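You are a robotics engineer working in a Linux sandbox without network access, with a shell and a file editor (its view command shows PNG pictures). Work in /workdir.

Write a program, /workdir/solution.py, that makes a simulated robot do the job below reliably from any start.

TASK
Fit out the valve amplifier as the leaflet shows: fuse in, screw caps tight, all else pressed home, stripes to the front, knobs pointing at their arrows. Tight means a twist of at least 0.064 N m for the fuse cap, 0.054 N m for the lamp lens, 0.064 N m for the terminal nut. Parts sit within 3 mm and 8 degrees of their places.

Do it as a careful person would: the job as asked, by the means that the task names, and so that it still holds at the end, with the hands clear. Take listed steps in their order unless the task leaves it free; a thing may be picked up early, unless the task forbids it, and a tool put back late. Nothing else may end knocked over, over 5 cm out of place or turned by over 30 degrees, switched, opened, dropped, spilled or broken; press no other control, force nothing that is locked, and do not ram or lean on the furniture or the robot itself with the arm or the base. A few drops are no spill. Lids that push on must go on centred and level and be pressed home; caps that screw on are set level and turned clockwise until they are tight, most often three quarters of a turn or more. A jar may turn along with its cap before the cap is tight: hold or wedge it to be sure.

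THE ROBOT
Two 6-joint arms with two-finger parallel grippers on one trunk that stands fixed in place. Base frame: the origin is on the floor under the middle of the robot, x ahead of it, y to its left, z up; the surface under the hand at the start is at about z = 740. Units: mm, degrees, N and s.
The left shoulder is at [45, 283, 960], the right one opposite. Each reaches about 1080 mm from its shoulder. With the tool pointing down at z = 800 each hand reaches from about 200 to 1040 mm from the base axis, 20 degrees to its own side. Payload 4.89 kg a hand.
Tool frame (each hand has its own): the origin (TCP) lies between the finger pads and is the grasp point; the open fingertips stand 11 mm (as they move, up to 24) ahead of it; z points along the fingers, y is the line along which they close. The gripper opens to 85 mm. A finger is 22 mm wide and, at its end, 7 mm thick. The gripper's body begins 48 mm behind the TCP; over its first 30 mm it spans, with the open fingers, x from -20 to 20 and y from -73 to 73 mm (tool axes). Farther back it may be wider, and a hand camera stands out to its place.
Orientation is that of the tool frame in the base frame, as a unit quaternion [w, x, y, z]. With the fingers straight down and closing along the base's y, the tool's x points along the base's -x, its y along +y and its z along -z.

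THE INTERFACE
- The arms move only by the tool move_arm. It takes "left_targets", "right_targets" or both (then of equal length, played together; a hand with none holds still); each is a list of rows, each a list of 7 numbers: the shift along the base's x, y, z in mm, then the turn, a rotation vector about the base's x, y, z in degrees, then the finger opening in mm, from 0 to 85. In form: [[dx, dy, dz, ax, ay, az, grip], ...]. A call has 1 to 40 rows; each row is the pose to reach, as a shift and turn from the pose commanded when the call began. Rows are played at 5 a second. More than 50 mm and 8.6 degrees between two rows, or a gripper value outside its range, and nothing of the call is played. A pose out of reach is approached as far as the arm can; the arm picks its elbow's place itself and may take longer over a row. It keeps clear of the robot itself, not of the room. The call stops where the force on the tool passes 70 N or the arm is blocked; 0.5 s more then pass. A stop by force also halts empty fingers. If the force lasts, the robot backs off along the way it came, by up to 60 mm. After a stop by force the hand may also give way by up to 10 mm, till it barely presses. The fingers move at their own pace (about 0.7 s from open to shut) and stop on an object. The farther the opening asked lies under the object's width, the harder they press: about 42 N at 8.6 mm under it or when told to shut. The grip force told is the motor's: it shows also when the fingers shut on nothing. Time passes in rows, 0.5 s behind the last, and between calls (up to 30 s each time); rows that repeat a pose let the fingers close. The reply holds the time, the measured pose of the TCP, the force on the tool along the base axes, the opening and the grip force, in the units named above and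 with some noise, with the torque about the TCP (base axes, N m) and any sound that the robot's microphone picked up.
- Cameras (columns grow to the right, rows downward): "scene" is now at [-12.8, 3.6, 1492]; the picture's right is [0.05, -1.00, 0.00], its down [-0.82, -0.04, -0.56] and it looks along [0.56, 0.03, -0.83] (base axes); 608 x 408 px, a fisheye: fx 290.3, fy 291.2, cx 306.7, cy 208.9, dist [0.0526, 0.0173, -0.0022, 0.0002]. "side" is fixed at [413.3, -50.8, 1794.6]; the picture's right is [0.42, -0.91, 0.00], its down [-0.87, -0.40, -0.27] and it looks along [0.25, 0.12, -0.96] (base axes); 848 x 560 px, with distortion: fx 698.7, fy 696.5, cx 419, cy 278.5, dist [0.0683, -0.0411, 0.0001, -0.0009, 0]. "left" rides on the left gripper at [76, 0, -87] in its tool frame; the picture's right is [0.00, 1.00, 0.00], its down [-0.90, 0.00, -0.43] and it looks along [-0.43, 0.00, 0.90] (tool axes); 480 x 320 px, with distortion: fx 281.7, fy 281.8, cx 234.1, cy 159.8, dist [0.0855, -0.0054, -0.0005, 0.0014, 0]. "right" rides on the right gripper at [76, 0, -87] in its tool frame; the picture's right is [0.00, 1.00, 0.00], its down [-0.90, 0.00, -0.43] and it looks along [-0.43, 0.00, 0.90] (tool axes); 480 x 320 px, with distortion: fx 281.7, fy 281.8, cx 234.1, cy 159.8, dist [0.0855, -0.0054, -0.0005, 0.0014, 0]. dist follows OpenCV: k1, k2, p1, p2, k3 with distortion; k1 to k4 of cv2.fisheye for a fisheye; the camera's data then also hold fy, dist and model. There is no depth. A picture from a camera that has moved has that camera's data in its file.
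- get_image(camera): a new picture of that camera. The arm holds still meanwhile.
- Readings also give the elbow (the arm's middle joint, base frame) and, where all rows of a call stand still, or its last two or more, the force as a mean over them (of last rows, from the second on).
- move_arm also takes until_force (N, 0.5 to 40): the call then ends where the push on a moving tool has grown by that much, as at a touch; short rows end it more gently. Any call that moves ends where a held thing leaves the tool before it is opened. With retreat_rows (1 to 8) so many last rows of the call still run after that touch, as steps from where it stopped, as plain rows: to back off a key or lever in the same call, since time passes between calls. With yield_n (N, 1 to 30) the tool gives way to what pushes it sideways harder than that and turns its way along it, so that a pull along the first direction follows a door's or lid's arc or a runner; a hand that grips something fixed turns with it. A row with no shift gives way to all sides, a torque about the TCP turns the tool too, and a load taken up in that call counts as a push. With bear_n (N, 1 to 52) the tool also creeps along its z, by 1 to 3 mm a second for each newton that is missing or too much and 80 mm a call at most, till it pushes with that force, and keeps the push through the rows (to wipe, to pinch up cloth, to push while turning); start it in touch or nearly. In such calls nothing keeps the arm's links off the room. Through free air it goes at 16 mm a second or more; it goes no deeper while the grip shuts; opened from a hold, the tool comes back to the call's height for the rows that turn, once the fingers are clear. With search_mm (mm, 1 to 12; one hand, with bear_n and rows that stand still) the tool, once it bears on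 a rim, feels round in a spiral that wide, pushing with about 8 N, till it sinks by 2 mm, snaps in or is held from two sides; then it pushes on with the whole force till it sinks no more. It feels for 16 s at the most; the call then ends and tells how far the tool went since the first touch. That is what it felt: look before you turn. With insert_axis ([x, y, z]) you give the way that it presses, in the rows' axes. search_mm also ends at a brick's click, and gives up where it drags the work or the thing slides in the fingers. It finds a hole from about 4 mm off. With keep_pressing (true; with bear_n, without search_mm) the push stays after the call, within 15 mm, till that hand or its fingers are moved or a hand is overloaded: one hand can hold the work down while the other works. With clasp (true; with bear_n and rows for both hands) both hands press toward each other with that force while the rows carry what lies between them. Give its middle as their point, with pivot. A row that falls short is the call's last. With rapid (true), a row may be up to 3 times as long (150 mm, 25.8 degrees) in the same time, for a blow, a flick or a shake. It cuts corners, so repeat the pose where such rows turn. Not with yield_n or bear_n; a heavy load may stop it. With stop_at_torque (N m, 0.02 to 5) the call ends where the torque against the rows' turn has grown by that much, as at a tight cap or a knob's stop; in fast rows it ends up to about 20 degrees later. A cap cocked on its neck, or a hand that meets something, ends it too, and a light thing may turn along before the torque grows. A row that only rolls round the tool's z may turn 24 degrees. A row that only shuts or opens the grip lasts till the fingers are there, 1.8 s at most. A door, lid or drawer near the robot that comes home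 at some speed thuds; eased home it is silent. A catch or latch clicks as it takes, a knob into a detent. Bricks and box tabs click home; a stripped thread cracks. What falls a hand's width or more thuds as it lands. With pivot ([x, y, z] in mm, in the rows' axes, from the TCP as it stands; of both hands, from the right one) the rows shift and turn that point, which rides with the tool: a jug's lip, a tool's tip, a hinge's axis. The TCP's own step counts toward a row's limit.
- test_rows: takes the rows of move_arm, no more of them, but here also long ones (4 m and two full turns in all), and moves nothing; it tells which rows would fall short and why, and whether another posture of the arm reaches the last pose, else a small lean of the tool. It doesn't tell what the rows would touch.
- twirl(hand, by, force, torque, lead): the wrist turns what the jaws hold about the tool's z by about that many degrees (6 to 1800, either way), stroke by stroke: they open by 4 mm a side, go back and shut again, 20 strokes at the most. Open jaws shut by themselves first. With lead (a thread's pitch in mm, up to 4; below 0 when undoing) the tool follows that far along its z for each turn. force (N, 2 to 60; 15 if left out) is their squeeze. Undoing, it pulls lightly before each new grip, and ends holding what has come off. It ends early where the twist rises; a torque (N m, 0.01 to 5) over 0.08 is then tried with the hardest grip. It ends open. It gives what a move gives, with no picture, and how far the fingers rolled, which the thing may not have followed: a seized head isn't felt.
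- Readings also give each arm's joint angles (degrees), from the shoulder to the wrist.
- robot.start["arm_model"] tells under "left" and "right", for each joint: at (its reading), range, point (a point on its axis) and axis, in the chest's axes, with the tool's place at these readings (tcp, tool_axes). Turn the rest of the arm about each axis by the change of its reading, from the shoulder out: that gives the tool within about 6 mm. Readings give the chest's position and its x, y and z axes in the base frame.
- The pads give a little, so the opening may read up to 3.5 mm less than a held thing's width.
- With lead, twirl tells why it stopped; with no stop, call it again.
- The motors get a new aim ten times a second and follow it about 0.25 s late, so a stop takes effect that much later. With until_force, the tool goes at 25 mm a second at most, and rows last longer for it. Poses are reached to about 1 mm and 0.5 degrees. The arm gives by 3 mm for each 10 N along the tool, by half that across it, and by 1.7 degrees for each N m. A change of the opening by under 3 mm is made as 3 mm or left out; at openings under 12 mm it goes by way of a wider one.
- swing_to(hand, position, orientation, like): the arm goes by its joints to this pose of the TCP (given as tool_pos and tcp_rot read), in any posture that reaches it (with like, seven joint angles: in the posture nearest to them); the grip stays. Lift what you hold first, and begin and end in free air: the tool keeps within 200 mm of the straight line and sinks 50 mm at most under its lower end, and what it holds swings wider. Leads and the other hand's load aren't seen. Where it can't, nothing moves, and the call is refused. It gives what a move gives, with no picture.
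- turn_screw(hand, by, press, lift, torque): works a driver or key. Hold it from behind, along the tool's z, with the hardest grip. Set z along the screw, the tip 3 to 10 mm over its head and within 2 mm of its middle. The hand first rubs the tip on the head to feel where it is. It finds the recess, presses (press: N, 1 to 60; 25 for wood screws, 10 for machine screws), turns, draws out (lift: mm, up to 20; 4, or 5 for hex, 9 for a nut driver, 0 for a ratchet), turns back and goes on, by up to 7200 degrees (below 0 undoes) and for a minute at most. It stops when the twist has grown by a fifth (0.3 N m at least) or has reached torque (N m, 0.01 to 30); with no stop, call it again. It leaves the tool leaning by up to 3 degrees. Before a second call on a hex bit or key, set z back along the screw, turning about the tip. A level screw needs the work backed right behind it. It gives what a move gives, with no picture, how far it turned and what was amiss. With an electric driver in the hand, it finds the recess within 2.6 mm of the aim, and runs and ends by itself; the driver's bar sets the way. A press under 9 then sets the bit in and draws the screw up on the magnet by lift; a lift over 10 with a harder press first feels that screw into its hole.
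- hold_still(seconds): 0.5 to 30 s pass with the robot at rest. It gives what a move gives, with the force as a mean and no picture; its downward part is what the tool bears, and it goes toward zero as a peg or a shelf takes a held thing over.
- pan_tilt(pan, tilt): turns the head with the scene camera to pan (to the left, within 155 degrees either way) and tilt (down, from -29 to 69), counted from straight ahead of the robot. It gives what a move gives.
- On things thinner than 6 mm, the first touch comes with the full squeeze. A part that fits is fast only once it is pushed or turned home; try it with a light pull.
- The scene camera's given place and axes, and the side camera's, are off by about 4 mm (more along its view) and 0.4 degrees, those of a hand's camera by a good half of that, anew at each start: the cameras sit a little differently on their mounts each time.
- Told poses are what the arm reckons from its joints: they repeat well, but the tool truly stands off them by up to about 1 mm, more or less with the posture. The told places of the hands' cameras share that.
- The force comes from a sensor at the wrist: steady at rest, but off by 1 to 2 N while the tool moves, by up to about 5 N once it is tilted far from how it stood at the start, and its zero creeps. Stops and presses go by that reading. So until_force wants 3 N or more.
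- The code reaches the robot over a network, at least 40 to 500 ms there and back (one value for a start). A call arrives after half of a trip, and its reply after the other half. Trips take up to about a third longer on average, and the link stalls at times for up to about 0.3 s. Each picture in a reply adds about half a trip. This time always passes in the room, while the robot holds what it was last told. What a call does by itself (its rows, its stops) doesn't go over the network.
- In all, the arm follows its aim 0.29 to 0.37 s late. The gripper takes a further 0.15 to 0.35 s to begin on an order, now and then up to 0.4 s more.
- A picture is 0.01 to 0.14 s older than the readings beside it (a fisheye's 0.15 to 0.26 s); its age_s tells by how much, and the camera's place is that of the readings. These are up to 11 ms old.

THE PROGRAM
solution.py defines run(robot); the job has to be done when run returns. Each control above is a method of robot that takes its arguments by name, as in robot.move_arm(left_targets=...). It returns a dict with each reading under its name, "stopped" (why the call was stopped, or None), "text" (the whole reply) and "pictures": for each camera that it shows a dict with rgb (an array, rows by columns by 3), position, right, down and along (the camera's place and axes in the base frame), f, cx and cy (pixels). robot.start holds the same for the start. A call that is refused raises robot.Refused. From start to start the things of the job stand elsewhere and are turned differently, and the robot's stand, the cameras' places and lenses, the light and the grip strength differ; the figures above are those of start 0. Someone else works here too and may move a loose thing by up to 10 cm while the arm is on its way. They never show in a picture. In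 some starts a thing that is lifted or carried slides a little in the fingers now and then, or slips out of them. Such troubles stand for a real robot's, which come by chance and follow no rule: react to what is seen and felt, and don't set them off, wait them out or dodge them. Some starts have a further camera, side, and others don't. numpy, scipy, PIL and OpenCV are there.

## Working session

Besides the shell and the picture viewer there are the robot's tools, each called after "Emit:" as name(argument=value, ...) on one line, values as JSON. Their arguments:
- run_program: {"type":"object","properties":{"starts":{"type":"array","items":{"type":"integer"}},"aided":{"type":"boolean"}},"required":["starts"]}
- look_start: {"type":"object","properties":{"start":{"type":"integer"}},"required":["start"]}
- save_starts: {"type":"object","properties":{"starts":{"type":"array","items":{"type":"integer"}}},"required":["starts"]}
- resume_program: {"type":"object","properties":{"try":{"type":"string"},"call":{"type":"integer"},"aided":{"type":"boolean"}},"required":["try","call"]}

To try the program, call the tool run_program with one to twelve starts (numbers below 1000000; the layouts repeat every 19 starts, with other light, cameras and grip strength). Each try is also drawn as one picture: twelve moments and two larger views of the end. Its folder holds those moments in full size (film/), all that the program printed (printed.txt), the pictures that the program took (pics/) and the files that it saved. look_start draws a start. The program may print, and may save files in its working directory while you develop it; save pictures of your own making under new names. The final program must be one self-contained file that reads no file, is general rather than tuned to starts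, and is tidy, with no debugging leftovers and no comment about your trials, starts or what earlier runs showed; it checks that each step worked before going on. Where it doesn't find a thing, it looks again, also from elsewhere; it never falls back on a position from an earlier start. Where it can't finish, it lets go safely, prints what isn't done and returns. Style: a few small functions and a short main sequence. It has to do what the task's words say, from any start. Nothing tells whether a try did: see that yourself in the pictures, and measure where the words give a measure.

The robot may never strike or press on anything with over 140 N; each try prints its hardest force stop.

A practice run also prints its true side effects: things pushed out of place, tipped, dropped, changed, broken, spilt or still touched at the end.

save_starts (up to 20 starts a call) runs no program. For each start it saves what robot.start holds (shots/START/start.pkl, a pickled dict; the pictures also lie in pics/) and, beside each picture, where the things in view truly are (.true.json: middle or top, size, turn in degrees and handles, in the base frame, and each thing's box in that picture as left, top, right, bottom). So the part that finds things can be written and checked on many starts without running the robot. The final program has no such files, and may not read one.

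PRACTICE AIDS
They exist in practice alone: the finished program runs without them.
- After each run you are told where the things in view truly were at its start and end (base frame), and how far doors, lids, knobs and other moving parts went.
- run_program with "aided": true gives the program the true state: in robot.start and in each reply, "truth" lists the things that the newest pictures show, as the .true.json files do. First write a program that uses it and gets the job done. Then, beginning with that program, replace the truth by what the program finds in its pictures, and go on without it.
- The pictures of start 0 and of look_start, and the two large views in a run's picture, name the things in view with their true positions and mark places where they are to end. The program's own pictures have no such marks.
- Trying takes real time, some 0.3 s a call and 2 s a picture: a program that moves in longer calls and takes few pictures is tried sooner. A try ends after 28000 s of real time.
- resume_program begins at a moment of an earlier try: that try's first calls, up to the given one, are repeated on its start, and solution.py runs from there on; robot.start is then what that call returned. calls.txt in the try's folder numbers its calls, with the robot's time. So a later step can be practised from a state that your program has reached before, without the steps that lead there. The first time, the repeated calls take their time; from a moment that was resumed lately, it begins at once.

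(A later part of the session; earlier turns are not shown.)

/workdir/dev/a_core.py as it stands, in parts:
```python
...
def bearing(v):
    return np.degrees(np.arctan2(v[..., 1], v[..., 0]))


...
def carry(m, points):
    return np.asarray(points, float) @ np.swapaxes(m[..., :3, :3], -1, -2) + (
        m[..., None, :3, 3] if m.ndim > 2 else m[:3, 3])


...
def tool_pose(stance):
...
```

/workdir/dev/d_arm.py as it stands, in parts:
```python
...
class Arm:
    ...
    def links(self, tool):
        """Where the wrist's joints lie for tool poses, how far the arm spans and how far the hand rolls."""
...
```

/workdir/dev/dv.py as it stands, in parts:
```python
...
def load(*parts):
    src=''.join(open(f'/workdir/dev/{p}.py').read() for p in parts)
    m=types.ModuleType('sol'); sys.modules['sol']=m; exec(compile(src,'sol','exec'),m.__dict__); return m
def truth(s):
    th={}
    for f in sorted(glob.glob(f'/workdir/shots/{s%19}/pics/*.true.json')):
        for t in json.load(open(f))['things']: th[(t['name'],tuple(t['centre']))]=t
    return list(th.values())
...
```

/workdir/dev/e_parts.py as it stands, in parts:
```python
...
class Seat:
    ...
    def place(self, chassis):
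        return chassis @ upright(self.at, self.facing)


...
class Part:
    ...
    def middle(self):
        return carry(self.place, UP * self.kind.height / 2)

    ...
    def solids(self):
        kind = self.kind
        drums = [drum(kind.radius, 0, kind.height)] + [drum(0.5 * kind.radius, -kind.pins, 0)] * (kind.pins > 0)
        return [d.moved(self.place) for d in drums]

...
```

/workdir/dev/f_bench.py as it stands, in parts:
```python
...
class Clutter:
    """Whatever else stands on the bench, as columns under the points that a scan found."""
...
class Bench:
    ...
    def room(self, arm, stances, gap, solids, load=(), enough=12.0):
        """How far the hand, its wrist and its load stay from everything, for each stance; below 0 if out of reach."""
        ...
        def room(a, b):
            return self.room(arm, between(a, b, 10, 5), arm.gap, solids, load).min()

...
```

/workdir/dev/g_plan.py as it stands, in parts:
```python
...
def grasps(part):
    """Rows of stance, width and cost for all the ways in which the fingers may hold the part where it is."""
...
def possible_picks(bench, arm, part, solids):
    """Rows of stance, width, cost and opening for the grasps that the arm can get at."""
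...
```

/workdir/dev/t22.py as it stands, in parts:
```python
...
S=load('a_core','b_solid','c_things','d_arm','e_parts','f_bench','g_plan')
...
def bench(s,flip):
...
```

```bash
cd /workdir; cat dev/f_bench.py dev/g_plan.py; cat dev/t22.py; cat dev/dv.py
```

```text
# ---------------------------------------------------------------- the bench

SURVEY_ROWS = [[(440, y, 1010, 0, 0) for y in (437, 312, 187, 62)],
               [(630, y, 1010, 0, 0) for y in (62, 187, 312, 437)],
               [(850, 350, 1010, -90, 0), (830, 110, 1010, -100, 0), (850, 150, 1010, 80, 0)]]
SCAN_ROW = [(610, y, 1110, 0, 25) for y in range(50, 800, 100)]
DECK_LOOKS = [(130, -25, 0), (90, 0, 0), (0, 0, 50), (0, 20, -50), (-90, 0, 0), (-130, -25, 0)]


class Clutter:
    """Whatever else stands on the bench, as columns under the points that a scan found."""
    PITCH, LOW, SHAPE = 7.0, np.array([200, -950, TABLE]), np.array([150, 272, 60])

    def __init__(self, points):
        cells = self.cells(points)
        self.tops = np.full(self.SHAPE[:2], -1)
        np.maximum.at(self.tops, tuple(cells[:2]), cells[2])
        self.tops[[0, -1]] = self.tops[:, [0, -1]] = -1
        self.tops[0, 0] = 0
        self.room = distance_transform_edt(np.arange(self.SHAPE[2]) > self.tops[..., None], self.PITCH).astype(np.float32)

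    def cells(self, points):
        return tuple(np.moveaxis(((points - self.LOW) / self.PITCH).round().astype(int).clip(0, self.SHAPE - 1), -1, 0))

    def distance(self, points):
        return self.room[self.cells(points)]


class Bench:
    """What is known of the things on the bench, and how the hands get about among them."""

    def __init__(self, robot):
        self.arms = [Arm(robot, "left"), Arm(robot, "right")]
        self.active = None
        self.chassis = self.rack = self.area = None
        self.cloud = np.zeros((0, 3))
        self.clutter = Clutter(self.cloud)
        self.loose = []         # the parts that wait
        self.fitted = {}        # the part in each seat that is done
        self.doubts = []        # sightings that did not bear a closer look

    def fixtures(self):
        known = [(self.chassis, CHASSIS), (self.rack, [RACK])]
        return [solid.moved(place) for place, solids in known if place is not None for solid in solids]

    def solids(self, without=None):
        parts = self.loose + [Part(seat.kind, seat.place(self.chassis)) for seat in self.fitted]
        return self.fixtures() + [solid for part in parts if part is not without for solid in part.solids()]

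    def room(self, arm, stances, gap, solids, load=(), enough=12.0):
        """How far the hand, its wrist and its load stay from everything, for each stance; below 0 if out of reach."""
        room = np.where(arm.reaches(stances), enough, -99.0)
        if room.max(initial=0) > 0:
            tools, balls = tool_pose(stances[room > 0]), np.vstack([hand_balls(round(gap)), *load])
            points = np.concatenate([carry(tools, balls[:, :3]), arm.links(tools)[0]], 1)
            radii = np.r_[balls[:, 3], 60, 60, 65]
            free = np.minimum(points[..., 2] - TABLE, self.clutter.distance(points)) - radii
            room[room > 0] = np.minimum(free, clearance(solids + TRUNK, points, radii, enough)).min(1)
        return room

    def route(self, arm, goal):
        """The corners of the lowest free way to the goal."""
        start, goal, solids = arm.stance, arm.unwound(goal), self.solids(arm.load)
        load = [solid.moved(inverse(arm.tool)).balls() for solid in arm.load.solids()] if arm.load else []

        def room(a, b):
            return self.room(arm, between(a, b, 10, 5), arm.gap, solids, load).min()

        need = [min(1.0, room(end, end) - 0.5) for end in (start, goal)]
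        if room(start, goal) > 9:
            return [goal]
        for by_hub, height in product((False, True), np.arange(min(start[2], goal[2]), 1130, 15)):
            up, over = (arm.within_reach(raised(end, max(height - end[2], 0))) for end in (start, goal))
            hub = np.r_[520, 150 * arm.sign, 1050, (up[3] + over[3]) / 2, 0]
            cruise = [up, hub, over] if by_hub else [up, over]
            if (all(room(a, b) > 9 for a, b in zip(cruise, cruise[1:]))
                    and room(start, up) > max(need[0], -50) and room(over, goal) > max(need[1], -50)):
                return cruise + [goal]
        raise Trouble(f"no free way for the {arm.side} arm")

    def travel(self, arm, goal, grip=None):
        """Take the arm to the goal, with the other one out of its way."""
        if self.active not in (None, arm):
            self.park(self.active)
        self.active = arm
        if grip is not None and grip < arm.grip:
            arm.set_grip(grip)
        for corner in self.route(arm, goal):
            if np.abs(corner - arm.stance).max() > 1.5:
                arm.glide(corner)
        if grip is not None and grip > arm.grip:
            arm.set_grip(grip)

    def park(self, arm):
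        self.active = arm
        self.travel(arm, arm.mirrored(PARKED))
        self.active = None

    def look_from(self, arm, stance):
        self.travel(arm, arm.within_reach(stance), 85)
        return arm.look()

    def look_at(self, point, toward, distance, without=None):
        """A picture of the point, from as near to that direction and distance as a hand can get."""
        solids, options = self.solids(without), []
        heading, lean, away = np.array(list(product(range(-180, 180, 15), range(-30, 31, 15), distance + np.arange(0, 160, 50)))).T
        stances = np.c_[np.zeros((len(away), 3)), heading, lean]
        cameras = tool_pose(stances) @ MOUNT
        back = -cameras[:, :3, :3] @ unit(np.array([0, -0.08, 1]))
        stances[:, :3] = point + back * away[:, None] - cameras[:, :3, 3]
        sight = point + back[:, None] * np.arange(15, distance, 6)[:, None]
        hidden = (np.minimum(clearance(solids, sight), self.clutter.distance(sight)).min(1) / -8 + 1).clip(0, 2)
        cost = np.degrees(np.arccos((back @ unit(toward)).clip(-1, 1))) + 0.15 * away + 0.1 * np.abs(lean) + 30 * hidden
        for arm in self.arms:
            room = self.room(arm, stances, 85, self.solids(), enough=15)
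            total = cost + arm.strain(stances) + 12 * (arm is not self.active) + 1000 * (room < 14)
            options.append((total.min(), arm, stances[total.argmin()]))
        total, arm, stance = min(options, key=lambda option: option[0])
        if total > 1000:
            raise Trouble("no hand gets a look there")
        return self.look_from(arm, stance)

    def survey(self):
        """Look over the whole bench, and find the chassis, the rack and the parts that are still to go in."""
        first = self.area is None
        rows = SURVEY_ROWS + [SCAN_ROW] * first
        for arm in self.arms:
            self.park(arm)
        halves = [[[self.look_from(arm, arm.mirrored(s)) for s in row] for row in rows] for arm in self.arms]
        rows = [sorted(left + right, key=lambda view: view.eye[1]) for left, right in zip(*halves)]
        views = rows[0] + rows[1] + rows[2]
        chassis = find_plate(views, DECK_MARKS)
        rack = None if chassis is None else find_plate(views, RACK_MARKS, [s.moved(chassis) for s in CHASSIS])
        if rack is None:
            raise Trouble("the chassis or the rack is not to be seen")
        self.chassis, self.rack = chassis, rack
        if first:
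            self.cloud = scan([rows[0], rows[1], rows[3]])
            self.stock = [Part(kind, upright((x, y, z), 180), keyed=True) for kind, x, y, z in RACK_STOCK]
            self.loose = [Part(p.kind, rack @ p.place) for p in self.stock]
            self.sift()
            for arm in reversed(self.arms):
                self.set_up_camera(arm)
            self.rack = fit(views, lambda eye: RACK_MARKS, rack, PLATE_MOVES, 4, self.fixtures()[:-1])[0]
        self.take_stock(views)
        self.sift()
        if first:
            corners = [solid.corners() for solid in self.solids()]
            self.area = Delaunay(np.vstack(corners)[:, :2])

    def sift(self):
        """Strike the points of known things from the scan, which leaves the clutter."""
        if len(self.cloud):
            footing = self.cloud * [1, 1, 0] + UP * (TABLE + 10)
            self.cloud = self.cloud[clearance(self.solids(), footing) > 14]
        self.clutter = Clutter(self.cloud)

    def set_up_camera(self, arm):
        middle, views = self.chassis[:3, 3], []
        for turn, lean, aside in DECK_LOOKS:
            heading = bearing(middle - arm.shoulder) + turn * arm.sign
            place = middle + aside * self.chassis[:3, 0] - (3 * lean + 20) * spoke(heading)
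            stances = np.array([arm.within_reach(np.r_[place[:2], z, heading, lean]) for z in range(930, 1050, 20)])
            views.append(self.look_from(arm, stances[(self.room(arm, stances, 85, self.solids()) > 11).argmax()]))
        self.chassis = calibrate(views, self.chassis)

    def take_stock(self, views):
        """Find the parts that are still to go in: in the rack, on the table, or else fallen onto something."""
        wanted = Counter(seat.kind for seat in SEATS if seat not in self.fitted)
        self.loose = []
        for kept in self.stock:
            self.admit(Part(kept.kind, self.rack @ kept.place, keyed=kept.keyed), wanted)
        slabs = self.fixtures()[0], self.fixtures()[-1]
        floors = [(TABLE, BENCH, lambda grid: clearance(slabs, grid + UP) > 5)]
        for slab in reversed(slabs):
            corners = slab.corners()
            floors.append((corners[:, 2].max(), (corners.min(0), corners.max(0)), lambda grid, s=slab: s.distance(grid) < 1))
        for floor, spread, allowed in floors:
            solids = self.solids()
            found = spot_parts(views, list(+wanted), floor, spread, allowed, [s for s in solids if s.corners()[:, 2].max() > floor + 3])
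            for part in sorted(found, key=self.merit, reverse=True):
                if self.merit(part) > 0.06:
                    self.admit(part, wanted)

    def admit(self, part, wanted):
        if wanted[part.kind] > 0 and clearance(self.solids(), part.middle[None])[0] > 0.6 * part.kind.radius:
            wanted[part.kind] -= 1
            self.loose.append(part)

    def merit(self, part):
        """How far a sighting is to be trusted."""
        overhung = self.clutter.distance(np.r_[part.middle[:2], part.top + 22]) < 12
        side, chassis_side = carry(inverse(self.rack), [part.middle, self.chassis[:3, 3]])[:, 1]
        beyond_rack = side * np.sign(chassis_side) < -100
        unusual = part.lies != (part.kind in (CAN, CAPACITOR)) and part.kind is not FUSE_CAP
        doubts = sum(d.kind is part.kind and np.linalg.norm(d.middle - part.middle) < 15 for d in self.doubts)
        return part.quality * part.score * 0.5 ** (beyond_rack + unusual + 1.5 * doubts) * (not overhung)


# ---------------------------------------------------------------- planning

@dataclass
class Move:
    """Take the part with this stance, and bring it to the target pose."""
    arm: Arm
    pick: np.ndarray
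    width: float
    opening: float
    target: np.ndarray
    cost: float


def grasps(part):
    """Rows of stance, width and cost for all the ways in which the fingers may hold the part where it is."""
    kind, ways = part.kind, []
    if part.lies:
        top, length = bearing(part.place[:3, 2]), kind.height + kind.pins
        for share, turn, lean in product((0.5, 0.62, 0.38, 0.75), (0, 180), (0, 15, 25, 35, 45, 55, -15, -25, -35, -45, -55)):
            ways.append((share * kind.height, top + turn, lean, 2 * kind.radius, 8 * abs(share - 0.55)))
        for turn, lean in product((90, -90), (0, 15, -15, 30, -30)) if length < 72 else ():
            ways.append((length / 2 - kind.pins, top + turn, lean, length, 4))
    else:
        leans = (0, 2, -2, 4, -4) if kind.lead else (0, 8, -8, 20, -20)
        for hold, turn, lean in product(kind.holds, np.arange(kind.flats / 2, 360, kind.flats or 15), leans):
            cost = 3 * kind.holds.index(hold) + 3 * (lean != 0) + abs(lean) / (2 if kind.lead else 8)
            ways.append((hold, bearing(part.place[:3, 0]) + turn, lean, 2 * kind.radius, cost))
    along, heading, lean, width, cost = np.array(ways, float).T
    corner, cosine = 11 * np.abs(np.sin(np.radians(lean))), np.cos(np.radians(lean))
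    depth = np.minimum(7, (kind.radius - min(2.5, kind.radius / 2) - corner) / cosine) if part.lies else 0
    stances = np.c_[carry(part.place, np.outer(along if part.lies else along + corner, UP)), heading, lean]
    return np.c_[backed(stances, fingertip(width) - depth), width, cost]


def standoff(stance, gap, top):
    """How far the hand has to draw back for its fingertips to be well over the level top."""
    lean = np.radians(stance[..., 4])
    return (top + 12 + 11 * np.abs(np.sin(lean)) - stance[..., 2]) / np.cos(lean) + fingertip(gap)


def access(bench, arm, stances, gap, top, lift, solids):
    """The room that the hand has at each stance, when it draws back from there, and when it lifts."""
    room = bench.room(arm, stances, gap, solids)
    for way in [backed(stances, share * standoff(stances, gap, top)) for share in (1, 0.6, 0.3)] + [raised(stances, lift)]:
        room[room > 0] = np.minimum(room[room > 0], bench.room(arm, way[room > 0], gap, solids))
    return room


def crowding(room):
    return np.where(room > 1.2, 30 / room.clip(1.2, 10), np.inf)


def possible_picks(bench, arm, part, solids):
    """Rows of stance, width, cost and opening for the grasps that the arm can get at."""
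    rows, picks = grasps(part), []
    for width, spare in product(np.unique(rows[:, 5]), (14, 7)):
        some, opening = rows[rows[:, 5] == width], min(max(width + spare, 15), 85)
        room = access(bench, arm, some[:, :5], opening, part.top, part.lift, solids)
        cost = some[:, 6] + crowding(room) + arm.strain(some[:, :5]) + 4 * (spare < 10) + (arm is not bench.active)
        picks.append(np.c_[some[:, :6], cost, np.full(len(some), opening)])
    picks = np.vstack(picks)
    return picks[np.isfinite(picks[:, 6])]


def moves_to(bench, arm, part, picks, goal, solids, seat=None):
    """The moves that bring the part to where goal is and into its posture, cheapest first."""
    kind = part.kind
    tilts = (0,) if goal.lies == part.lies else (-90, 90)
    index, turn, tilt = np.array(list(product(range(len(picks)), range(0, 360, 15), tilts)), int).reshape(-1, 3).T
    holds = inverse(tool_pose(picks[index, :5])) @ part.place
    headings = picks[index, 3] + turn + (0 if part.lies else bearing(goal.place[:3, 0]) - bearing(part.place[:3, 0]))
    puts = np.c_[np.zeros((len(index), 3)), wrap(headings), picks[index, 4] + tilt]
    targets = tool_pose(puts) @ holds
    puts[:, :3] = goal.middle - carry(targets, UP[None] * kind.height / 2)[:, 0]
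    targets[:, :3, 3] += puts[:, :3]
    cost = picks[index, 6] + np.abs(puts[:, 4]) / 20
    fits = (np.abs(targets[:, 2, 2] - goal.place[2, 2]) < 0.1) & (np.abs(puts[:, 4]) < 66)
    if seat and kind.period and part.keyed:
        fits &= np.abs(wrap(turn, kind.period)) < 1
        cost += 4 * ((holds[:, :3, 0] @ [1, 0, 0] < 0.55) & bool(kind.mark) & (not kind.flats))
    for width in np.unique(picks[:, 5]):
        some = np.flatnonzero(fits & (picks[index, 5] == width))
        _, sample, same = np.unique(puts[some].round(), axis=0, return_index=True, return_inverse=True)
        stances = puts[some[sample]]
        room = access(bench, arm, stances, width + 9, goal.top, seat.entry + 10 if seat else goal.lift, solids)
        cost[some] += (crowding(room) + arm.strain(stances))[same.ravel()]
    order = [i for i in np.argsort(cost) if fits[i] and np.isfinite(cost[i])]
    _, firsts = np.unique(np.round(bearing(targets[order, :3, 2 if goal.lies else 0]) / 45), return_index=True)
    return [Move(arm, picks[index[i], :5], *picks[index[i], [5, 7]], targets[i], cost[i]) for i in np.take(order, np.sort(firsts))]


def open_spots(bench, near, solids):
    """A few places on the table, among the known things, with much room round them."""
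    spots = level_grid(*BENCH, TABLE, 15).reshape(-1, 3)
    spots = spots[bench.area.find_simplex(spots[:, :2]) >= 0]
    room = np.minimum(clearance(solids, spots + 10 * UP, enough=100), bench.clutter.distance(spots + 10 * UP))
    worth, chosen = np.where(room > 40, room - 0.1 * np.linalg.norm(spots - near, axis=1), -np.inf), []
    while len(chosen) < 6 and np.isfinite(worth.max()):
        chosen.append(spots[worth.argmax()])
        worth[np.linalg.norm(spots - chosen[-1], axis=1) < 80] = -np.inf
    return chosen


def resting_places(bench, part, seat, lies, solids):
    """Where the part may wait between two grasps: on the table, or with its pins in a hole of the rack."""
    kind = part.kind
    if kind.pins and not lies:
        holes = RACK_HOLES if kind is CAPACITOR else [(x, y, z) for k, x, y, z in RACK_STOCK if k is kind]
        rests = [Part(kind, bench.rack @ upright(hole)) for hole in holes]
        return [rest for rest in rests if clearance(solids, rest.middle[None])[0] > kind.radius]
    spots = open_spots(bench, (part.middle + seat.place(bench.chassis)[:3, 3]) / 2, solids)
    return [Part(kind, lying_pose(kind, spot + UP * kind.radius, 0) if lies else upright(spot)) for spot in spots]


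def first_move(bench, part, seat, regrasps, solids):
    """The first move of a way into the seat with so many regrasps, or None."""
    if part.lies and not regrasps:
        return None
    picks = [(arm, possible_picks(bench, arm, part, solids)) for arm in bench.arms]

    def moves(goal, seat=None):
        found = [move for arm, rows in picks if len(rows) for move in moves_to(bench, arm, part, rows, goal, solids, seat)]
        return sorted(found, key=lambda move: move.cost)[:4]

    if not regrasps:
        return next(iter(moves(Part(part.kind, seat.place(bench.chassis)), seat)), None)
    rests = resting_places(bench, part, seat, part.lies and regrasps > 1, solids)
    for move in sorted((move for rest in rests for move in moves(rest)), key=lambda move: move.cost)[:12]:
        if first_move(bench, Part(part.kind, move.target, keyed=part.keyed and not part.lies), seat, regrasps - 1, solids):
            return move
from dv import *
import time
S=load('a_core','b_solid','c_things','d_arm','e_parts','f_bench','g_plan')
K={k.name:k for k in vars(S).values() if isinstance(k,S.Kind)}
nm={'pointer knob':'knob','filter capacitor':'capacitor','screening can':'screening can','fuse cap':'fuse cap','lamp lens':'lamp lens'}
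SX={19:(750,45),21:(700,-105),25:(790,-105),35:(750,45)}
def bench(s,flip):
    rob=types.SimpleNamespace(start=pickle.load(open(f'/workdir/shots/{s%19}/start.pkl','rb'))); B=S.Bench(rob)
    B.chassis,B.rack=pickle.load(open(f'/tmp/plates{s}.pkl','rb')); P=pickle.load(open(f'/tmp/spots{s}.pkl','rb')); P.sort(key=lambda p:-p[2]*p[3])
    B.loose=[S.Part(k,B.rack@S.upright((x,y,z),180),keyed=True) for k,x,y,z in S.RACK_STOCK]
    for t in truth(s):
        if t['name'] not in nm: continue
        k=K[nm[t['name']]]; c=np.array(t['centre'])
        if t['tilt']<45: B.loose.append(S.Part(k,S.upright([*c[:2],760 if k.pins else 740],t['yaw']+90),keyed=True)); continue
        p=[p for p in P if p[0]==k.name and p[6] and np.linalg.norm(p[5]-c)<12][0]; q=S.Part(k,p[1])
        back=(c-p[5])@p[1][:3,2]>0 if k.pins else S.spoke(t['yaw'])@p[1][:3,2]>0
        if back^flip: q.place=q.flipped()
        B.loose.append(q)
    for n in ('red nut','black nut'): B.loose.append(S.Part(K[n],[p for p in P if p[0]==n and not p[6]][0][1]))
    if s in SX: B.cloud=np.load(f'cloud{s}.npy')
    else:
        d=B.rack[:3,3]-(700,300,740); d=np.round(d/50)*50; B.cloud=np.load('cloud19.npy'); B.cloud=B.cloud[((B.cloud[:,0]>890)&(abs(B.cloud[:,1]+170)>62))|(B.cloud[:,1]>390)|((B.cloud[:,1]<-255)&(B.cloud[:,0]>725))]+[d[0],d[1],0]
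    B.sift(); B.area=S.Delaunay(np.vstack([x.corners() for x in B.solids()])[:,:2]); return B
if __name__=='__main__':
  for s in map(int,sys.argv[1:]):
    B=bench(s,False); o=[]; T=time.time()
    for seat in S.SEATS:
        tag=seat.kind.name.split()[-1][:3]+':'
        for it in range(4):
            cands=sorted((p for p in B.loose if p.kind is seat.kind),key=lambda p:p.lies); mv=None
            for d in range(3):
                for p in cands:
                    mv=S.first_move(B,p,seat,d,B.solids(p))
                    if mv: break
                if mv: break
            if not mv: tag+='FAIL'; p=cands[0]; break
            if d or mv.cost>14 or abs(mv.pick[4])>0: tag+=f"{mv.arm.side[0]}{d}({mv.pick[4]:.0f},c{mv.cost:.0f}{',ax' if mv.width>45 else ''})"
            B.active=mv.arm
            if d==0: break
            p.keyed=p.keyed and not p.lies; p.place=mv.target
            if not p.lies and p.kind.mark and not p.keyed: p.place=p.place@S.pose(turn=(0,0,np.random.choice([90,-90]))); p.keyed=True
        B.loose.remove(p); B.fitted[seat]=p
        if tag[-1]!=':': o.append(tag)
    print(s,f'{time.time()-T:.0f}s',*o,flush=True)
import sys,pickle,json,glob,os,types
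import numpy as np, cv2
np.set_printoptions(precision=2,suppress=True,linewidth=170)
def load(*parts):
    src=''.join(open(f'/workdir/dev/{p}.py').read() for p in parts)
    m=types.ModuleType('sol'); sys.modules['sol']=m; exec(compile(src,'sol','exec'),m.__dict__); return m
def truth(s):
    th={}
    for f in sorted(glob.glob(f'/workdir/shots/{s%19}/pics/*.true.json')):
        for t in json.load(open(f))['things']: th[(t['name'],tuple(t['centre']))]=t
    return list(th.values())
def views(S,pat,arms):
    out=[]
    for f in sorted(glob.glob(pat)):
        p=pickle.load(open(f,'rb')); side=p.get('side','right')
        a=arms.setdefault(side,types.SimpleNamespace(mount=S.MOUNT.copy(),side=side))
        a.tool=p['tool'] if 'tool' in p else S.pose(p['tcp'] if 'tcp' in p else p['position']-np.array([p['right'],p['down'],p['along']]).T@S.MOUNT[:3,:3].T@S.MOUNT[:3,3]); a.gap=p.get('gap',85)
        v=S.View(p,a); v.name=os.path.basename(f)[:-4]; out.append(v)
    return out
def draw(S,v,rows_places,sc=2,solids=(),crop=None):
    im=v.rgb[...,::-1].clip(0,255).astype(np.uint8).copy(); im[~v.frame]=im[~v.frame]//2+[0,0,50]
    im=cv2.resize(im,None,fx=sc,fy=sc,interpolation=cv2.INTER_CUBIC)
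    for s in solids:
        cv2.polylines(im,[cv2.convexHull(((v.project(s.corners())+.5)*sc-.5).round().astype(np.int32))],True,(255,255,0),1)
    for o,pl in rows_places:
        r=o(S.carry(S.inverse(pl),v.eye)) if callable(o) else o
        for u in (v.project(S.carry(pl,r[:,:3]))+.5)*sc-.5:
            if abs(u).max()<1e4: cv2.circle(im,tuple((u*8).round().astype(int)),6,(0,255,0),-1,cv2.LINE_AA,3)
    if crop is not None:
        c=((v.project(np.array(crop[0],float))+.5)*sc); im=cv2.getRectSubPix(im,(crop[1],crop[1]),tuple(c.round()))
    im=np.ascontiguousarray(im[::-1,::-1]); cv2.putText(im,getattr(v,'name',''),(3,12),0,.45,(0,255,255)); return im
def mont(ims,cols,out='/workdir/pics/a.png'):
    H=max(i.shape[0] for i in ims);W=max(i.shape[1] for i in ims)
    ims=[np.pad(i,((0,H-i.shape[0]),(0,W-i.shape[1]),(0,0))) for i in ims]
    while len(ims)%cols: ims.append(np.zeros_like(ims[0]))
    cv2.imwrite(out,np.vstack([np.hstack(ims[i:i+cols]) for i in range(0,len(ims),cols)]))
def survey(S,s):
    cal=pickle.load(open('/workdir/dev/cal.pkl','rb')); arms={}
    vs=views(S,f'/workdir/runs/008_start{s}/s_*.pkl',arms)
    for k,a in arms.items(): a.mount=cal[s,k][0]
    return vs,cal[s,'left'][1],arms
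def mosaic(S,vs,z=740,pitch=1.,low=(330,-560),high=(1080,560),hid=None):
    g=S.level_grid(low,high,z,pitch); acc=0;W=1e-12
    for i,v in enumerate(vs):
        c,m=S.top_view(v,g,None if hid is None else hid[i]); d=v.eye-g; w=m*(d[...,2]/np.linalg.norm(d,axis=-1))**30
        acc=acc+c*w[...,None]; W=W+w
    return acc/W[...,None],g
def show(im): return np.ascontiguousarray(im[::-1,::-1,::-1].clip(0,255).astype(np.uint8))
def one(S,f):
    p=pickle.load(open(f,'rb')); v=views(S,f,{})[0]; v.arm.mount=p['mount']; return v
def rect(S,v,pl,half=16,k=8,gam=.6):
    g=S.level_grid((-half,-half),(half,half),0,1/k); im=v.sample(v.project(S.carry(pl,g)))
    im=show(255*(im.clip(0,255)/255)**gam); cv2.putText(im,v.name,(2,12),0,.45,(0,255,255)); n=half*k
    cv2.line(im,(n,0),(n,2*n),(0,200,0)); cv2.line(im,(0,n),(2*n,n),(0,200,0)); return im
STARTS=[19,21,22,23,24,25,26,27,28,29,32,33,34,35,37]
def rundir(s): return glob.glob(f'/workdir/runs/01[67]_start{s}')[0]
def survey(S,s,cal=True):
    arms={}; vs=views(S,rundir(s)+'/s_*.pkl',arms)
    if not cal: return vs,None,arms
    c=pickle.load(open('/workdir/dev/cal2.pkl','rb'))
    for k,a in arms.items(): a.mount=c[s,k][0]
    return vs,c[s,'left'][1],arms
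def mosaic(S,vs,z=740,pitch=1.,low=(330,-560),high=(1080,560)):
    g=S.level_grid(low,high,z,pitch); acc=0;W=1e-30
    for v in vs:
        c=v.sample(v.project(g)); w=v.shows(g)*S.unit(v.eye-g)[...,2]**30
        acc=acc+c*w[...,None]; W=W+w
    return acc/W[...,None],g
```

```bash
cd /workdir; ls /tmp/*.pkl; cat solution.py | tail -40; ls runs/018_start19 | head -20; ls start0/pics
```

```text
/tmp/plates19.pkl
/tmp/plates21.pkl
/tmp/plates22.pkl
/tmp/plates23.pkl
/tmp/plates24.pkl
/tmp/plates25.pkl
/tmp/plates26.pkl
/tmp/plates27.pkl
/tmp/plates28.pkl
/tmp/plates29.pkl
/tmp/plates32.pkl
/tmp/plates33.pkl
/tmp/plates34.pkl
/tmp/plates35.pkl
/tmp/plates37.pkl
/tmp/spots19.pkl
/tmp/spots21.pkl
/tmp/spots22.pkl
/tmp/spots23.pkl
/tmp/spots24.pkl
/tmp/spots25.pkl
/tmp/spots26.pkl
/tmp/spots27.pkl
/tmp/spots28.pkl
/tmp/spots29.pkl
/tmp/spots32.pkl
/tmp/spots33.pkl
/tmp/spots34.pkl
/tmp/spots35.pkl
/tmp/spots37.pkl
    go(A,[*p[:3],h,0],grip)
def spot(A,name,place,hs,tag,up=75,moves=SHIFTS[:2]):
    vs=[]
    for h in hs:
        over(A,place[:3,3]+[0,0,up],h,grip=85); vs.append(pic(A,f'{tag}_{h}'))
    per=[fit([v],outl(name),place,moves,4) for v in vs]
    p,q,n=fit(vs,outl(name),place,moves,4); log(tag,'fit',p[:3,3],q,n,[(x[0]-p)[:3,3] for x in per]); return p
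def refit(A,tag):
    v=pic(A,tag); p,q,n=fit([v],lambda e:DECK_MARKS,A.ch,SLIDING*[[1],[1],[.3]],3); log(tag,'chassis',(p-A.ch)[:3,3],wrap(bearing(p[:3,0])-bearing(A.ch[:3,0])),q,n); return p if n>40 else A.ch
def still(A,grip=None,n=3):
    A.grip=A.grip if grip is None else grip
    A.read(A.robot.move_arm(**{A.side+'_targets':[[0,0,0,0,0,0,A.grip]]*n}))
def steps(A,dz,n,limit=25):
    out=[]
    still(A); f0=np.array(A.reply[A.side+'_mean force'])
    for i in range(n):
        A.read(A.robot.move_arm(**{A.side+'_targets':[[0,0,dz,0,0,0,A.grip]]*3}))
        f=np.array(A.reply[A.side+'_mean force'])-f0; out.append(f'{A.tool[2,3]:.1f}:{f[2]:.1f}'+(f'({f[0]:.0f},{f[1]:.0f})' if np.hypot(*f[:2])>1.5 else ''))
        out+=[f'[{k}={v}]' for k,v in A.reply.items() if not k.startswith(('left','right','chest','head')) and k not in('t','text','stopped','pictures','truth')]
        if abs(f[2])>limit: break
    log('   ',' '.join(out),A.tool[:2,3])
def rel(A,d,n=1,**o):
    A.read(A.robot.move_arm(**{A.side+'_targets':[[*(np.array(d)*(i+1)/n),0,0,0,A.grip] for i in range(n)]},**o))
def tw(A,**o):
    A.read(A.robot.twirl(hand=A.side,**o)); brief(A,f'twirl {o}'); A.grip=min(85,A.gap)

def poke(A,xy,top,h,limit=35,dz=-2):
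    over(A,np.array([*xy,top+24+25]),h,grip=0); go(A,[*xy,top+24+4,h,0]); steps(A,dz,22,limit); rel(A,(0,0,60),3)
def lying(c,yaw,L):
    a=spoke(yaw); m=np.eye(4); m[:3,2]=a; m[:3,0]=UP; m[:3,1]=np.cross(a,UP); m[:3,3]=np.array(c)-a*L/2; return m


def run(robot):
    L,R=Arm(robot,'left'),Arm(robot,'right')
    park(L);park(R)
    for A in (L,R):
        s=A.sign
        for i,y in enumerate(range(650,0,-100)):
            go(A,[610,y*s,1110,0,25]); pic(A,f'o_{A.side}{i:02d}')
        park(A)
calls.txt
film
film.png
log.txt
o_left00.pkl
o_left01.pkl
o_left02.pkl
o_left03.pkl
o_left04.pkl
o_left05.pkl
o_left06.pkl
o_right00.pkl
o_right01.pkl
o_right02.pkl
o_right03.pkl
o_right04.pkl
o_right05.pkl
o_right06.pkl
pics
printed.txt
000_left.json
000_left.png
000_right.json
000_right.png
000_scene.json
000_scene.png
000_side.json
000_side.png
```

View /workdir/start0/pics/000_side.png

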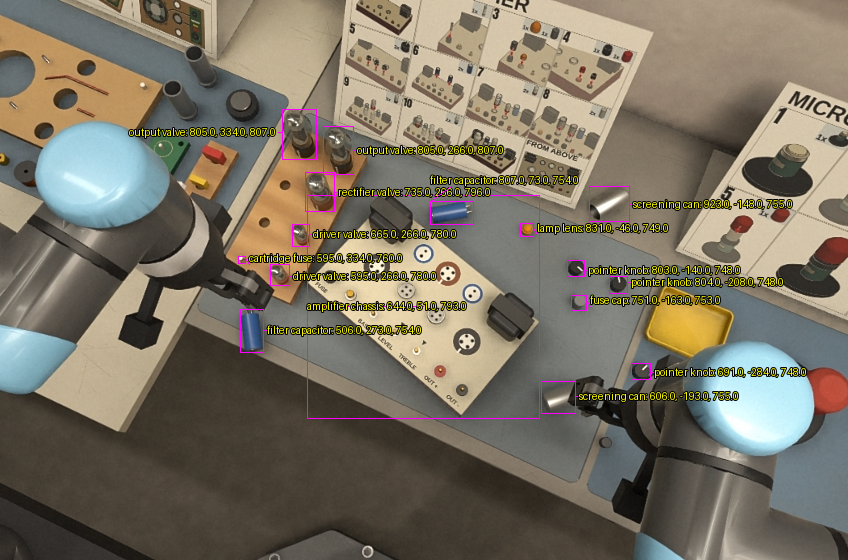

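```bash
cd /workdir/dev; cat > t23.py <<'E'
from t22 import *
B=bench(19,False)
p=[p for p in B.loose if p.kind is S.CAN and p.middle[0]>900][0]
print(p.middle, S.bearing(p.place[:3,2]))
c=B.cloud; d=c[np.linalg.norm(c[:,:2]-p.middle[:2],axis=1)<200]
im=np.zeros((800,800,3),np.uint8)
for q in d[np.argsort(d[:,2])]:
    u=(400-(q[1]-p.middle[1])*2,400-(q[0]-p.middle[0])*2)
    cv2.circle(im,(int(u[0]),int(u[1])),2,tuple(int(x) for x in cv2.applyColorMap(np.uint8([[min(255,(q[2]-740))]]),cv2.COLORMAP_JET)[0,0]),-1)
for z,col in((0,(0,0,255)),(58,(255,255,255))):
    q=S.carry(p.place,[0,0,z]); cv2.circle(im,(int(400-(q[1]-p.middle[1])*2),int(400-(q[0]-p.middle[0])*2)),30,col,1)
cv2.imwrite('../pics/a.png',im)
sol=B.solids(p)
for arm in B.arms:
    pk=S.possible_picks(B,arm,p,sol); print(arm.side,len(pk)); print(pk[np.argsort(pk[:,6])][:12])
E
python t23.py
```

```text
[ 922.83 -147.26  755.  ] -31.656867510688976
left 0
[]
right 0
[]
```

View /workdir/pics/a.png

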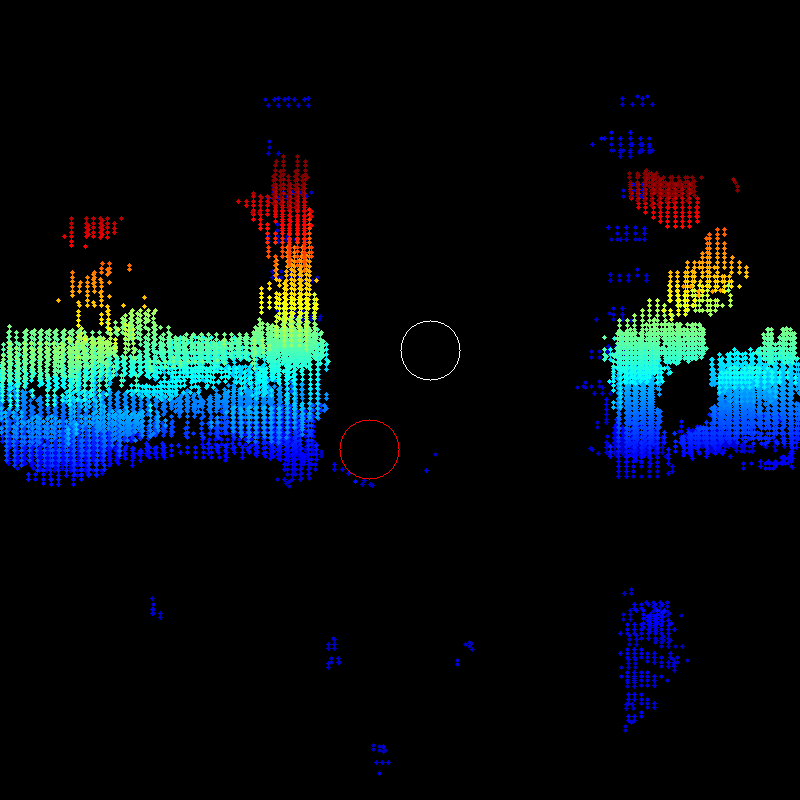

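```bash
cd /workdir/dev; cat > t23.py <<'E'
from t22 import *
B=bench(19,False)
p=[p for p in B.loose if p.kind is S.CAN and p.middle[0]>900][0]
sol=B.solids(p)
def t(tag):
    for arm in B.arms:
        pk=S.possible_picks(B,arm,p,sol); print(tag,arm.side,len(pk)); print(pk[np.argsort(pk[:,6])][:6])
c=B.cloud
c=c[S.cKDTree(c).query(c,[30])[0][:,0]<18]; B.clutter=S.Clutter(c); t('filtered')
B.clutter=S.Clutter(c[np.linalg.norm(c-p.middle,axis=1)<0]); t('none')
arm=B.arms[1]; B.clutter=S.Clutter(c)
g=S.grasps(p)[:22]; print(np.c_[g[:,:5],B.room(arm,g[:,:5],37,sol),arm.links(S.tool_pose(g[:,:5]))[1],arm.links(S.tool_pose(g[:,:5]))[2]])
E
python t23.py
```

```text
filtered left 0
[]
filtered right 3
[[ 921.16 -149.96  766.85   58.34   15.     58.     15.35   72.  ]
 [ 919.61 -152.48  765.62   58.34   30.     58.     15.35   72.  ]
 [ 919.61 -152.48  765.62 -121.66  -30.     58.     16.53   72.  ]]
none left 8
[[ 914.8  -142.31  768.47  -31.66   35.     30.      9.     44.  ]
 [ 908.88 -138.66  768.47  -31.66   35.     30.      9.26   44.  ]
 [ 920.73 -145.96  768.47  -31.66   35.     30.      9.86   44.  ]
 [ 927.14 -149.92  768.47  -31.66   35.     30.     11.66   44.  ]
 [ 914.8  -142.31  768.47  -31.66   35.     30.     13.79   37.  ]
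 [ 908.88 -138.66  768.47  -31.66   35.     30.     14.04   37.  ]]
none right 76
[[ 919.21 -145.03  770.88  -31.66   15.     30.      5.26   44.  ]
 [ 925.13 -148.68  770.88  -31.66   15.     30.      5.42   44.  ]
 [ 916.92 -143.61  769.9   -31.66   25.     30.      5.88   44.  ]
 [ 922.84 -147.27  769.9   -31.66   25.     30.      6.04   44.  ]
 [ 913.28 -141.37  770.88  -31.66   15.     30.      6.22   44.  ]
 [ 931.55 -152.64  770.88  -31.66   15.     30.      6.46   44.  ]]
[[ 922.83 -147.26  771.44  -31.66    0.    -13.5   796.85   40.69]
 [ 919.21 -145.03  770.88  -31.66   15.    -13.5   754.61   42.64]
 [ 916.92 -143.61  769.9   -31.66   25.    -13.5   731.9    42.85]
 [ 914.8  -142.31  768.47  -31.66   35.    -13.5   715.32   41.95]
 [ 912.74 -141.04  766.85  -31.66   45.    -21.41  706.55   39.65]
 [ 910.73 -139.8   764.96  -31.66   55.    -68.02  707.62   35.51]
 [ 926.45 -149.49  770.88  -31.66  -15.    -99.    845.27   37.08]
 [ 928.75 -150.91  769.9   -31.66  -25.    -99.    879.4    33.85]
 [ 930.86 -152.21  768.47  -31.66  -35.    -99.    914.16   30.  ]
 [ 932.92 -153.48  766.85  -31.66  -45.    -99.    949.1    25.55]
 [ 934.93 -154.72  764.96  -31.66  -55.    -99.    983.69   20.54]
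 [ 922.83 -147.26  771.44  148.34    0.    -13.5   796.85 -139.31]
 [ 926.45 -149.49  770.88  148.34   15.    -99.    845.27 -142.92]
 [ 928.75 -150.91  769.9   148.34   25.    -99.    879.4  -146.15]
 [ 930.86 -152.21  768.47  148.34   35.    -99.    914.16 -150.  ]
 [ 932.92 -153.48  766.85  148.34   45.    -99.    949.1  -154.45]
 [ 934.93 -154.72  764.96  148.34   55.    -99.    983.69 -159.46]
 [ 919.21 -145.03  770.88  148.34  -15.    -13.5   754.61 -137.36]
 [ 916.92 -143.61  769.9   148.34  -25.    -13.5   731.9  -137.15]
 [ 914.8  -142.31  768.47  148.34  -35.    -13.5   715.32 -138.05]
 [ 912.74 -141.04  766.85  148.34  -45.    -21.41  706.55 -140.35]
 [ 910.73 -139.8   764.96  148.34  -55.    -68.02  707.62 -144.49]]
```

```bash
cd /workdir; ls runs/018_start19/pics | head -12; head -12 runs/018_start19/calls.txt | cut -c1-200; cat runs/018_start19/printed.txt | head -20; df -h /workdir | tail -1; du -sh runs; cat dev/x_lib.py | head -60; python - <<'E'
import json
print(json.load(open('/workdir/runs/016_start19/truth.json'))[:3] if isinstance(json.load(open('/workdir/runs/016_start19/truth.json')),list) else list(json.load(open('/workdir/runs/016_start19/truth.json')).items())[:3])
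E
```

```text
000_left.json
000_left.png
000_right.json
000_right.png
000_scene.json
000_scene.png
000_side.json
000_side.png
005_left.json
005_left.png
007_left.json
007_left.png
1 3.3 s move_arm
2 6.9 s move_arm
3 9.4 s move_arm
4 9.5 s get_image
5 10.8 s move_arm
6 10.8 s get_image
7 12.1 s move_arm
8 12.2 s get_image
9 13.5 s move_arm
10 13.5 s get_image
11 14.8 s move_arm
12 14.9 s get_image
/dev/vda        252G  2.6G   79G   4% /
1.1G	runs


import pickle, json, os
np.set_printoptions(precision=2, suppress=True, linewidth=170)
LOG=open('log.txt','w')
def log(*a): print(*a,file=LOG,flush=True)
def go(A, st, grip=None, step=40):
    path=between(A.stance,A.unwound(np.array(st,float)),step,8)
    assert A.reaches(tool_pose(path)).all(),(st,A.links(tool_pose(path))[3:])
    for i in range(0,len(path),20):
        assert not A.move(tool_pose(path[i:i+20]),grip),A.reply['text']
    err=np.linalg.norm(A.tool[:3,3]-st[:3]); assert err<4,(err,A.reply['text'])
def exact(A,st,grip=None,step=15):
    go(A,st,grip,step); e=A.stance-A.unwound(np.array(st,float)); go(A,st); log('exact',A.stance-A.unwound(np.array(st,float)))
def pic(A,name):
    p=A.robot.get_image(camera=A.side)['pictures'][A.side]
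    p.update(tool=A.tool,gap=A.gap,side=A.side,mount=A.mount)
    pickle.dump(p,open(name+'.pkl','wb')); return View(p,A)
def park(A): go(A,[280,640*A.sign,1080,A.sign*20,0])
def things(robot):
    tr={}
    for x in robot.start['truth']: tr[x['name'],tuple(x['centre'])]=x
    return list(tr.values())
def brief(A,tag):
    r=A.reply; s=A.side
    log(tag,'t',r['t'],A.stance,'F',A.force,'M',r[s+'_moment'],'gap',A.gap,r[s+'_grip_force'],'stop',(r['stopped'] or '')[:90],'|',{k:v for k,v in r.items() if not k.startswith(('left','right','chest','head')) and k not in('t','text','stopped','pictures','truth')})
def setup(A,ch):
    vs=[]; out=bearing(ch[:3,3]-A.shoulder)
    for i,(h,lean,sx) in enumerate([(130,-25,0),(90,0,0),(0,0,50),(0,20,-50),(-90,0,0),(-130,-25,0)]):
        st=np.array([ch[0,3],ch[1,3],930,out+h,lean]); st[:3]+=ch[:3,0]*sx-spoke(st[3])*(lean*3+20)
        while not A.reaches(tool_pose(st)): st[:2]+=10*unit(A.shoulder[:2]-st[:2])
        if i==0: go(A,[*st[:2],1000,st[3],st[4]]) if A.reaches(tool_pose([*st[:2],1000,st[3],st[4]])) else None
        go(A,st); vs.append(pic(A,f'c_{A.side}{i}'))
    return calibrate(vs,ch)
DR={'fuse':[(3.1,0,32)],'fuse cap':[(9.3,0,26)],'lens':[(8.8,0,9)],'nut':[(8,0,15)],'knob':[(11.3,0,17)],'capacitor':[(13.5,0,54)],'can':[(15,0,58)],'driver':[(10.3,0,8)],'rectifier':[(17,0,20)],'output':[(17,0,24)]}
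def outl(name): return lambda eye: np.vstack([drum_outline(*d,eye) for d in DR[name]])
def start(robot,cal):
    L,R=Arm(robot,'left'),Arm(robot,'right'); c=pickle.load(open(cal,'rb'))
    for A in (L,R): A.mount,A.ch=c[A.side]; A.grip=min(85,A.gap)
    return L,R
def over(A,p,h,z=960,grip=None):
    s=A.stance
    if np.linalg.norm(s[:2]-p[:2])>60 and s[2]<z: go(A,[*s[:2],z,s[3],s[4]])
    if np.linalg.norm(s[:2]-p[:2])>60: go(A,[*p[:2],max(z,p[2]),h,0],grip)
    go(A,[*p[:3],h,0],grip)
def spot(A,name,place,hs,tag,up=75,moves=SHIFTS[:2]):
    vs=[]
    for h in hs:
        over(A,place[:3,3]+[0,0,up],h,grip=85); vs.append(pic(A,f'{tag}_{h}'))
    per=[fit([v],outl(name),place,moves,4) for v in vs]
    p,q,n=fit(vs,outl(name),place,moves,4); log(tag,'fit',p[:3,3],q,n,[(x[0]-p)[:3,3] for x in per]); return p
def refit(A,tag):
    v=pic(A,tag); p,q,n=fit([v],lambda e:DECK_MARKS,A.ch,SLIDING*[[1],[1],[.3]],3); log(tag,'chassis',(p-A.ch)[:3,3],wrap(bearing(p[:3,0])-bearing(A.ch[:3,0])),q,n); return p if n>40 else A.ch
def still(A,grip=None,n=3):
    A.grip=A.grip if grip is None else grip
    A.read(A.robot.move_arm(**{A.side+'_targets':[[0,0,0,0,0,0,A.grip]]*n}))
def steps(A,dz,n,limit=25):
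    out=[]
    still(A); f0=np.array(A.reply[A.side+'_mean force'])
    for i in range(n):
[{'name': 'amplifier chassis', 'centre': [644.0, 51.0, 793.0], 'size': [300.0, 180.0, 106.0], 'yaw': -106.0, 'tilt': 0, 'foot_top_z': [740.0, 846.0]}, {'name': 'cartridge fuse', 'centre': [595.0, 334.0, 760.0], 'size': [6.0, 6.0, 32.0], 'yaw': 90.0, 'tilt': 0, 'foot_top_z': [744.0, 776.0]}, {'name': 'output valve', 'centre': [805.0, 266.0, 807.0], 'size': [43.0, 43.0, 122.0], 'yaw': 90.0, 'tilt': 0, 'foot_top_z': [746.0, 868.0]}]
```

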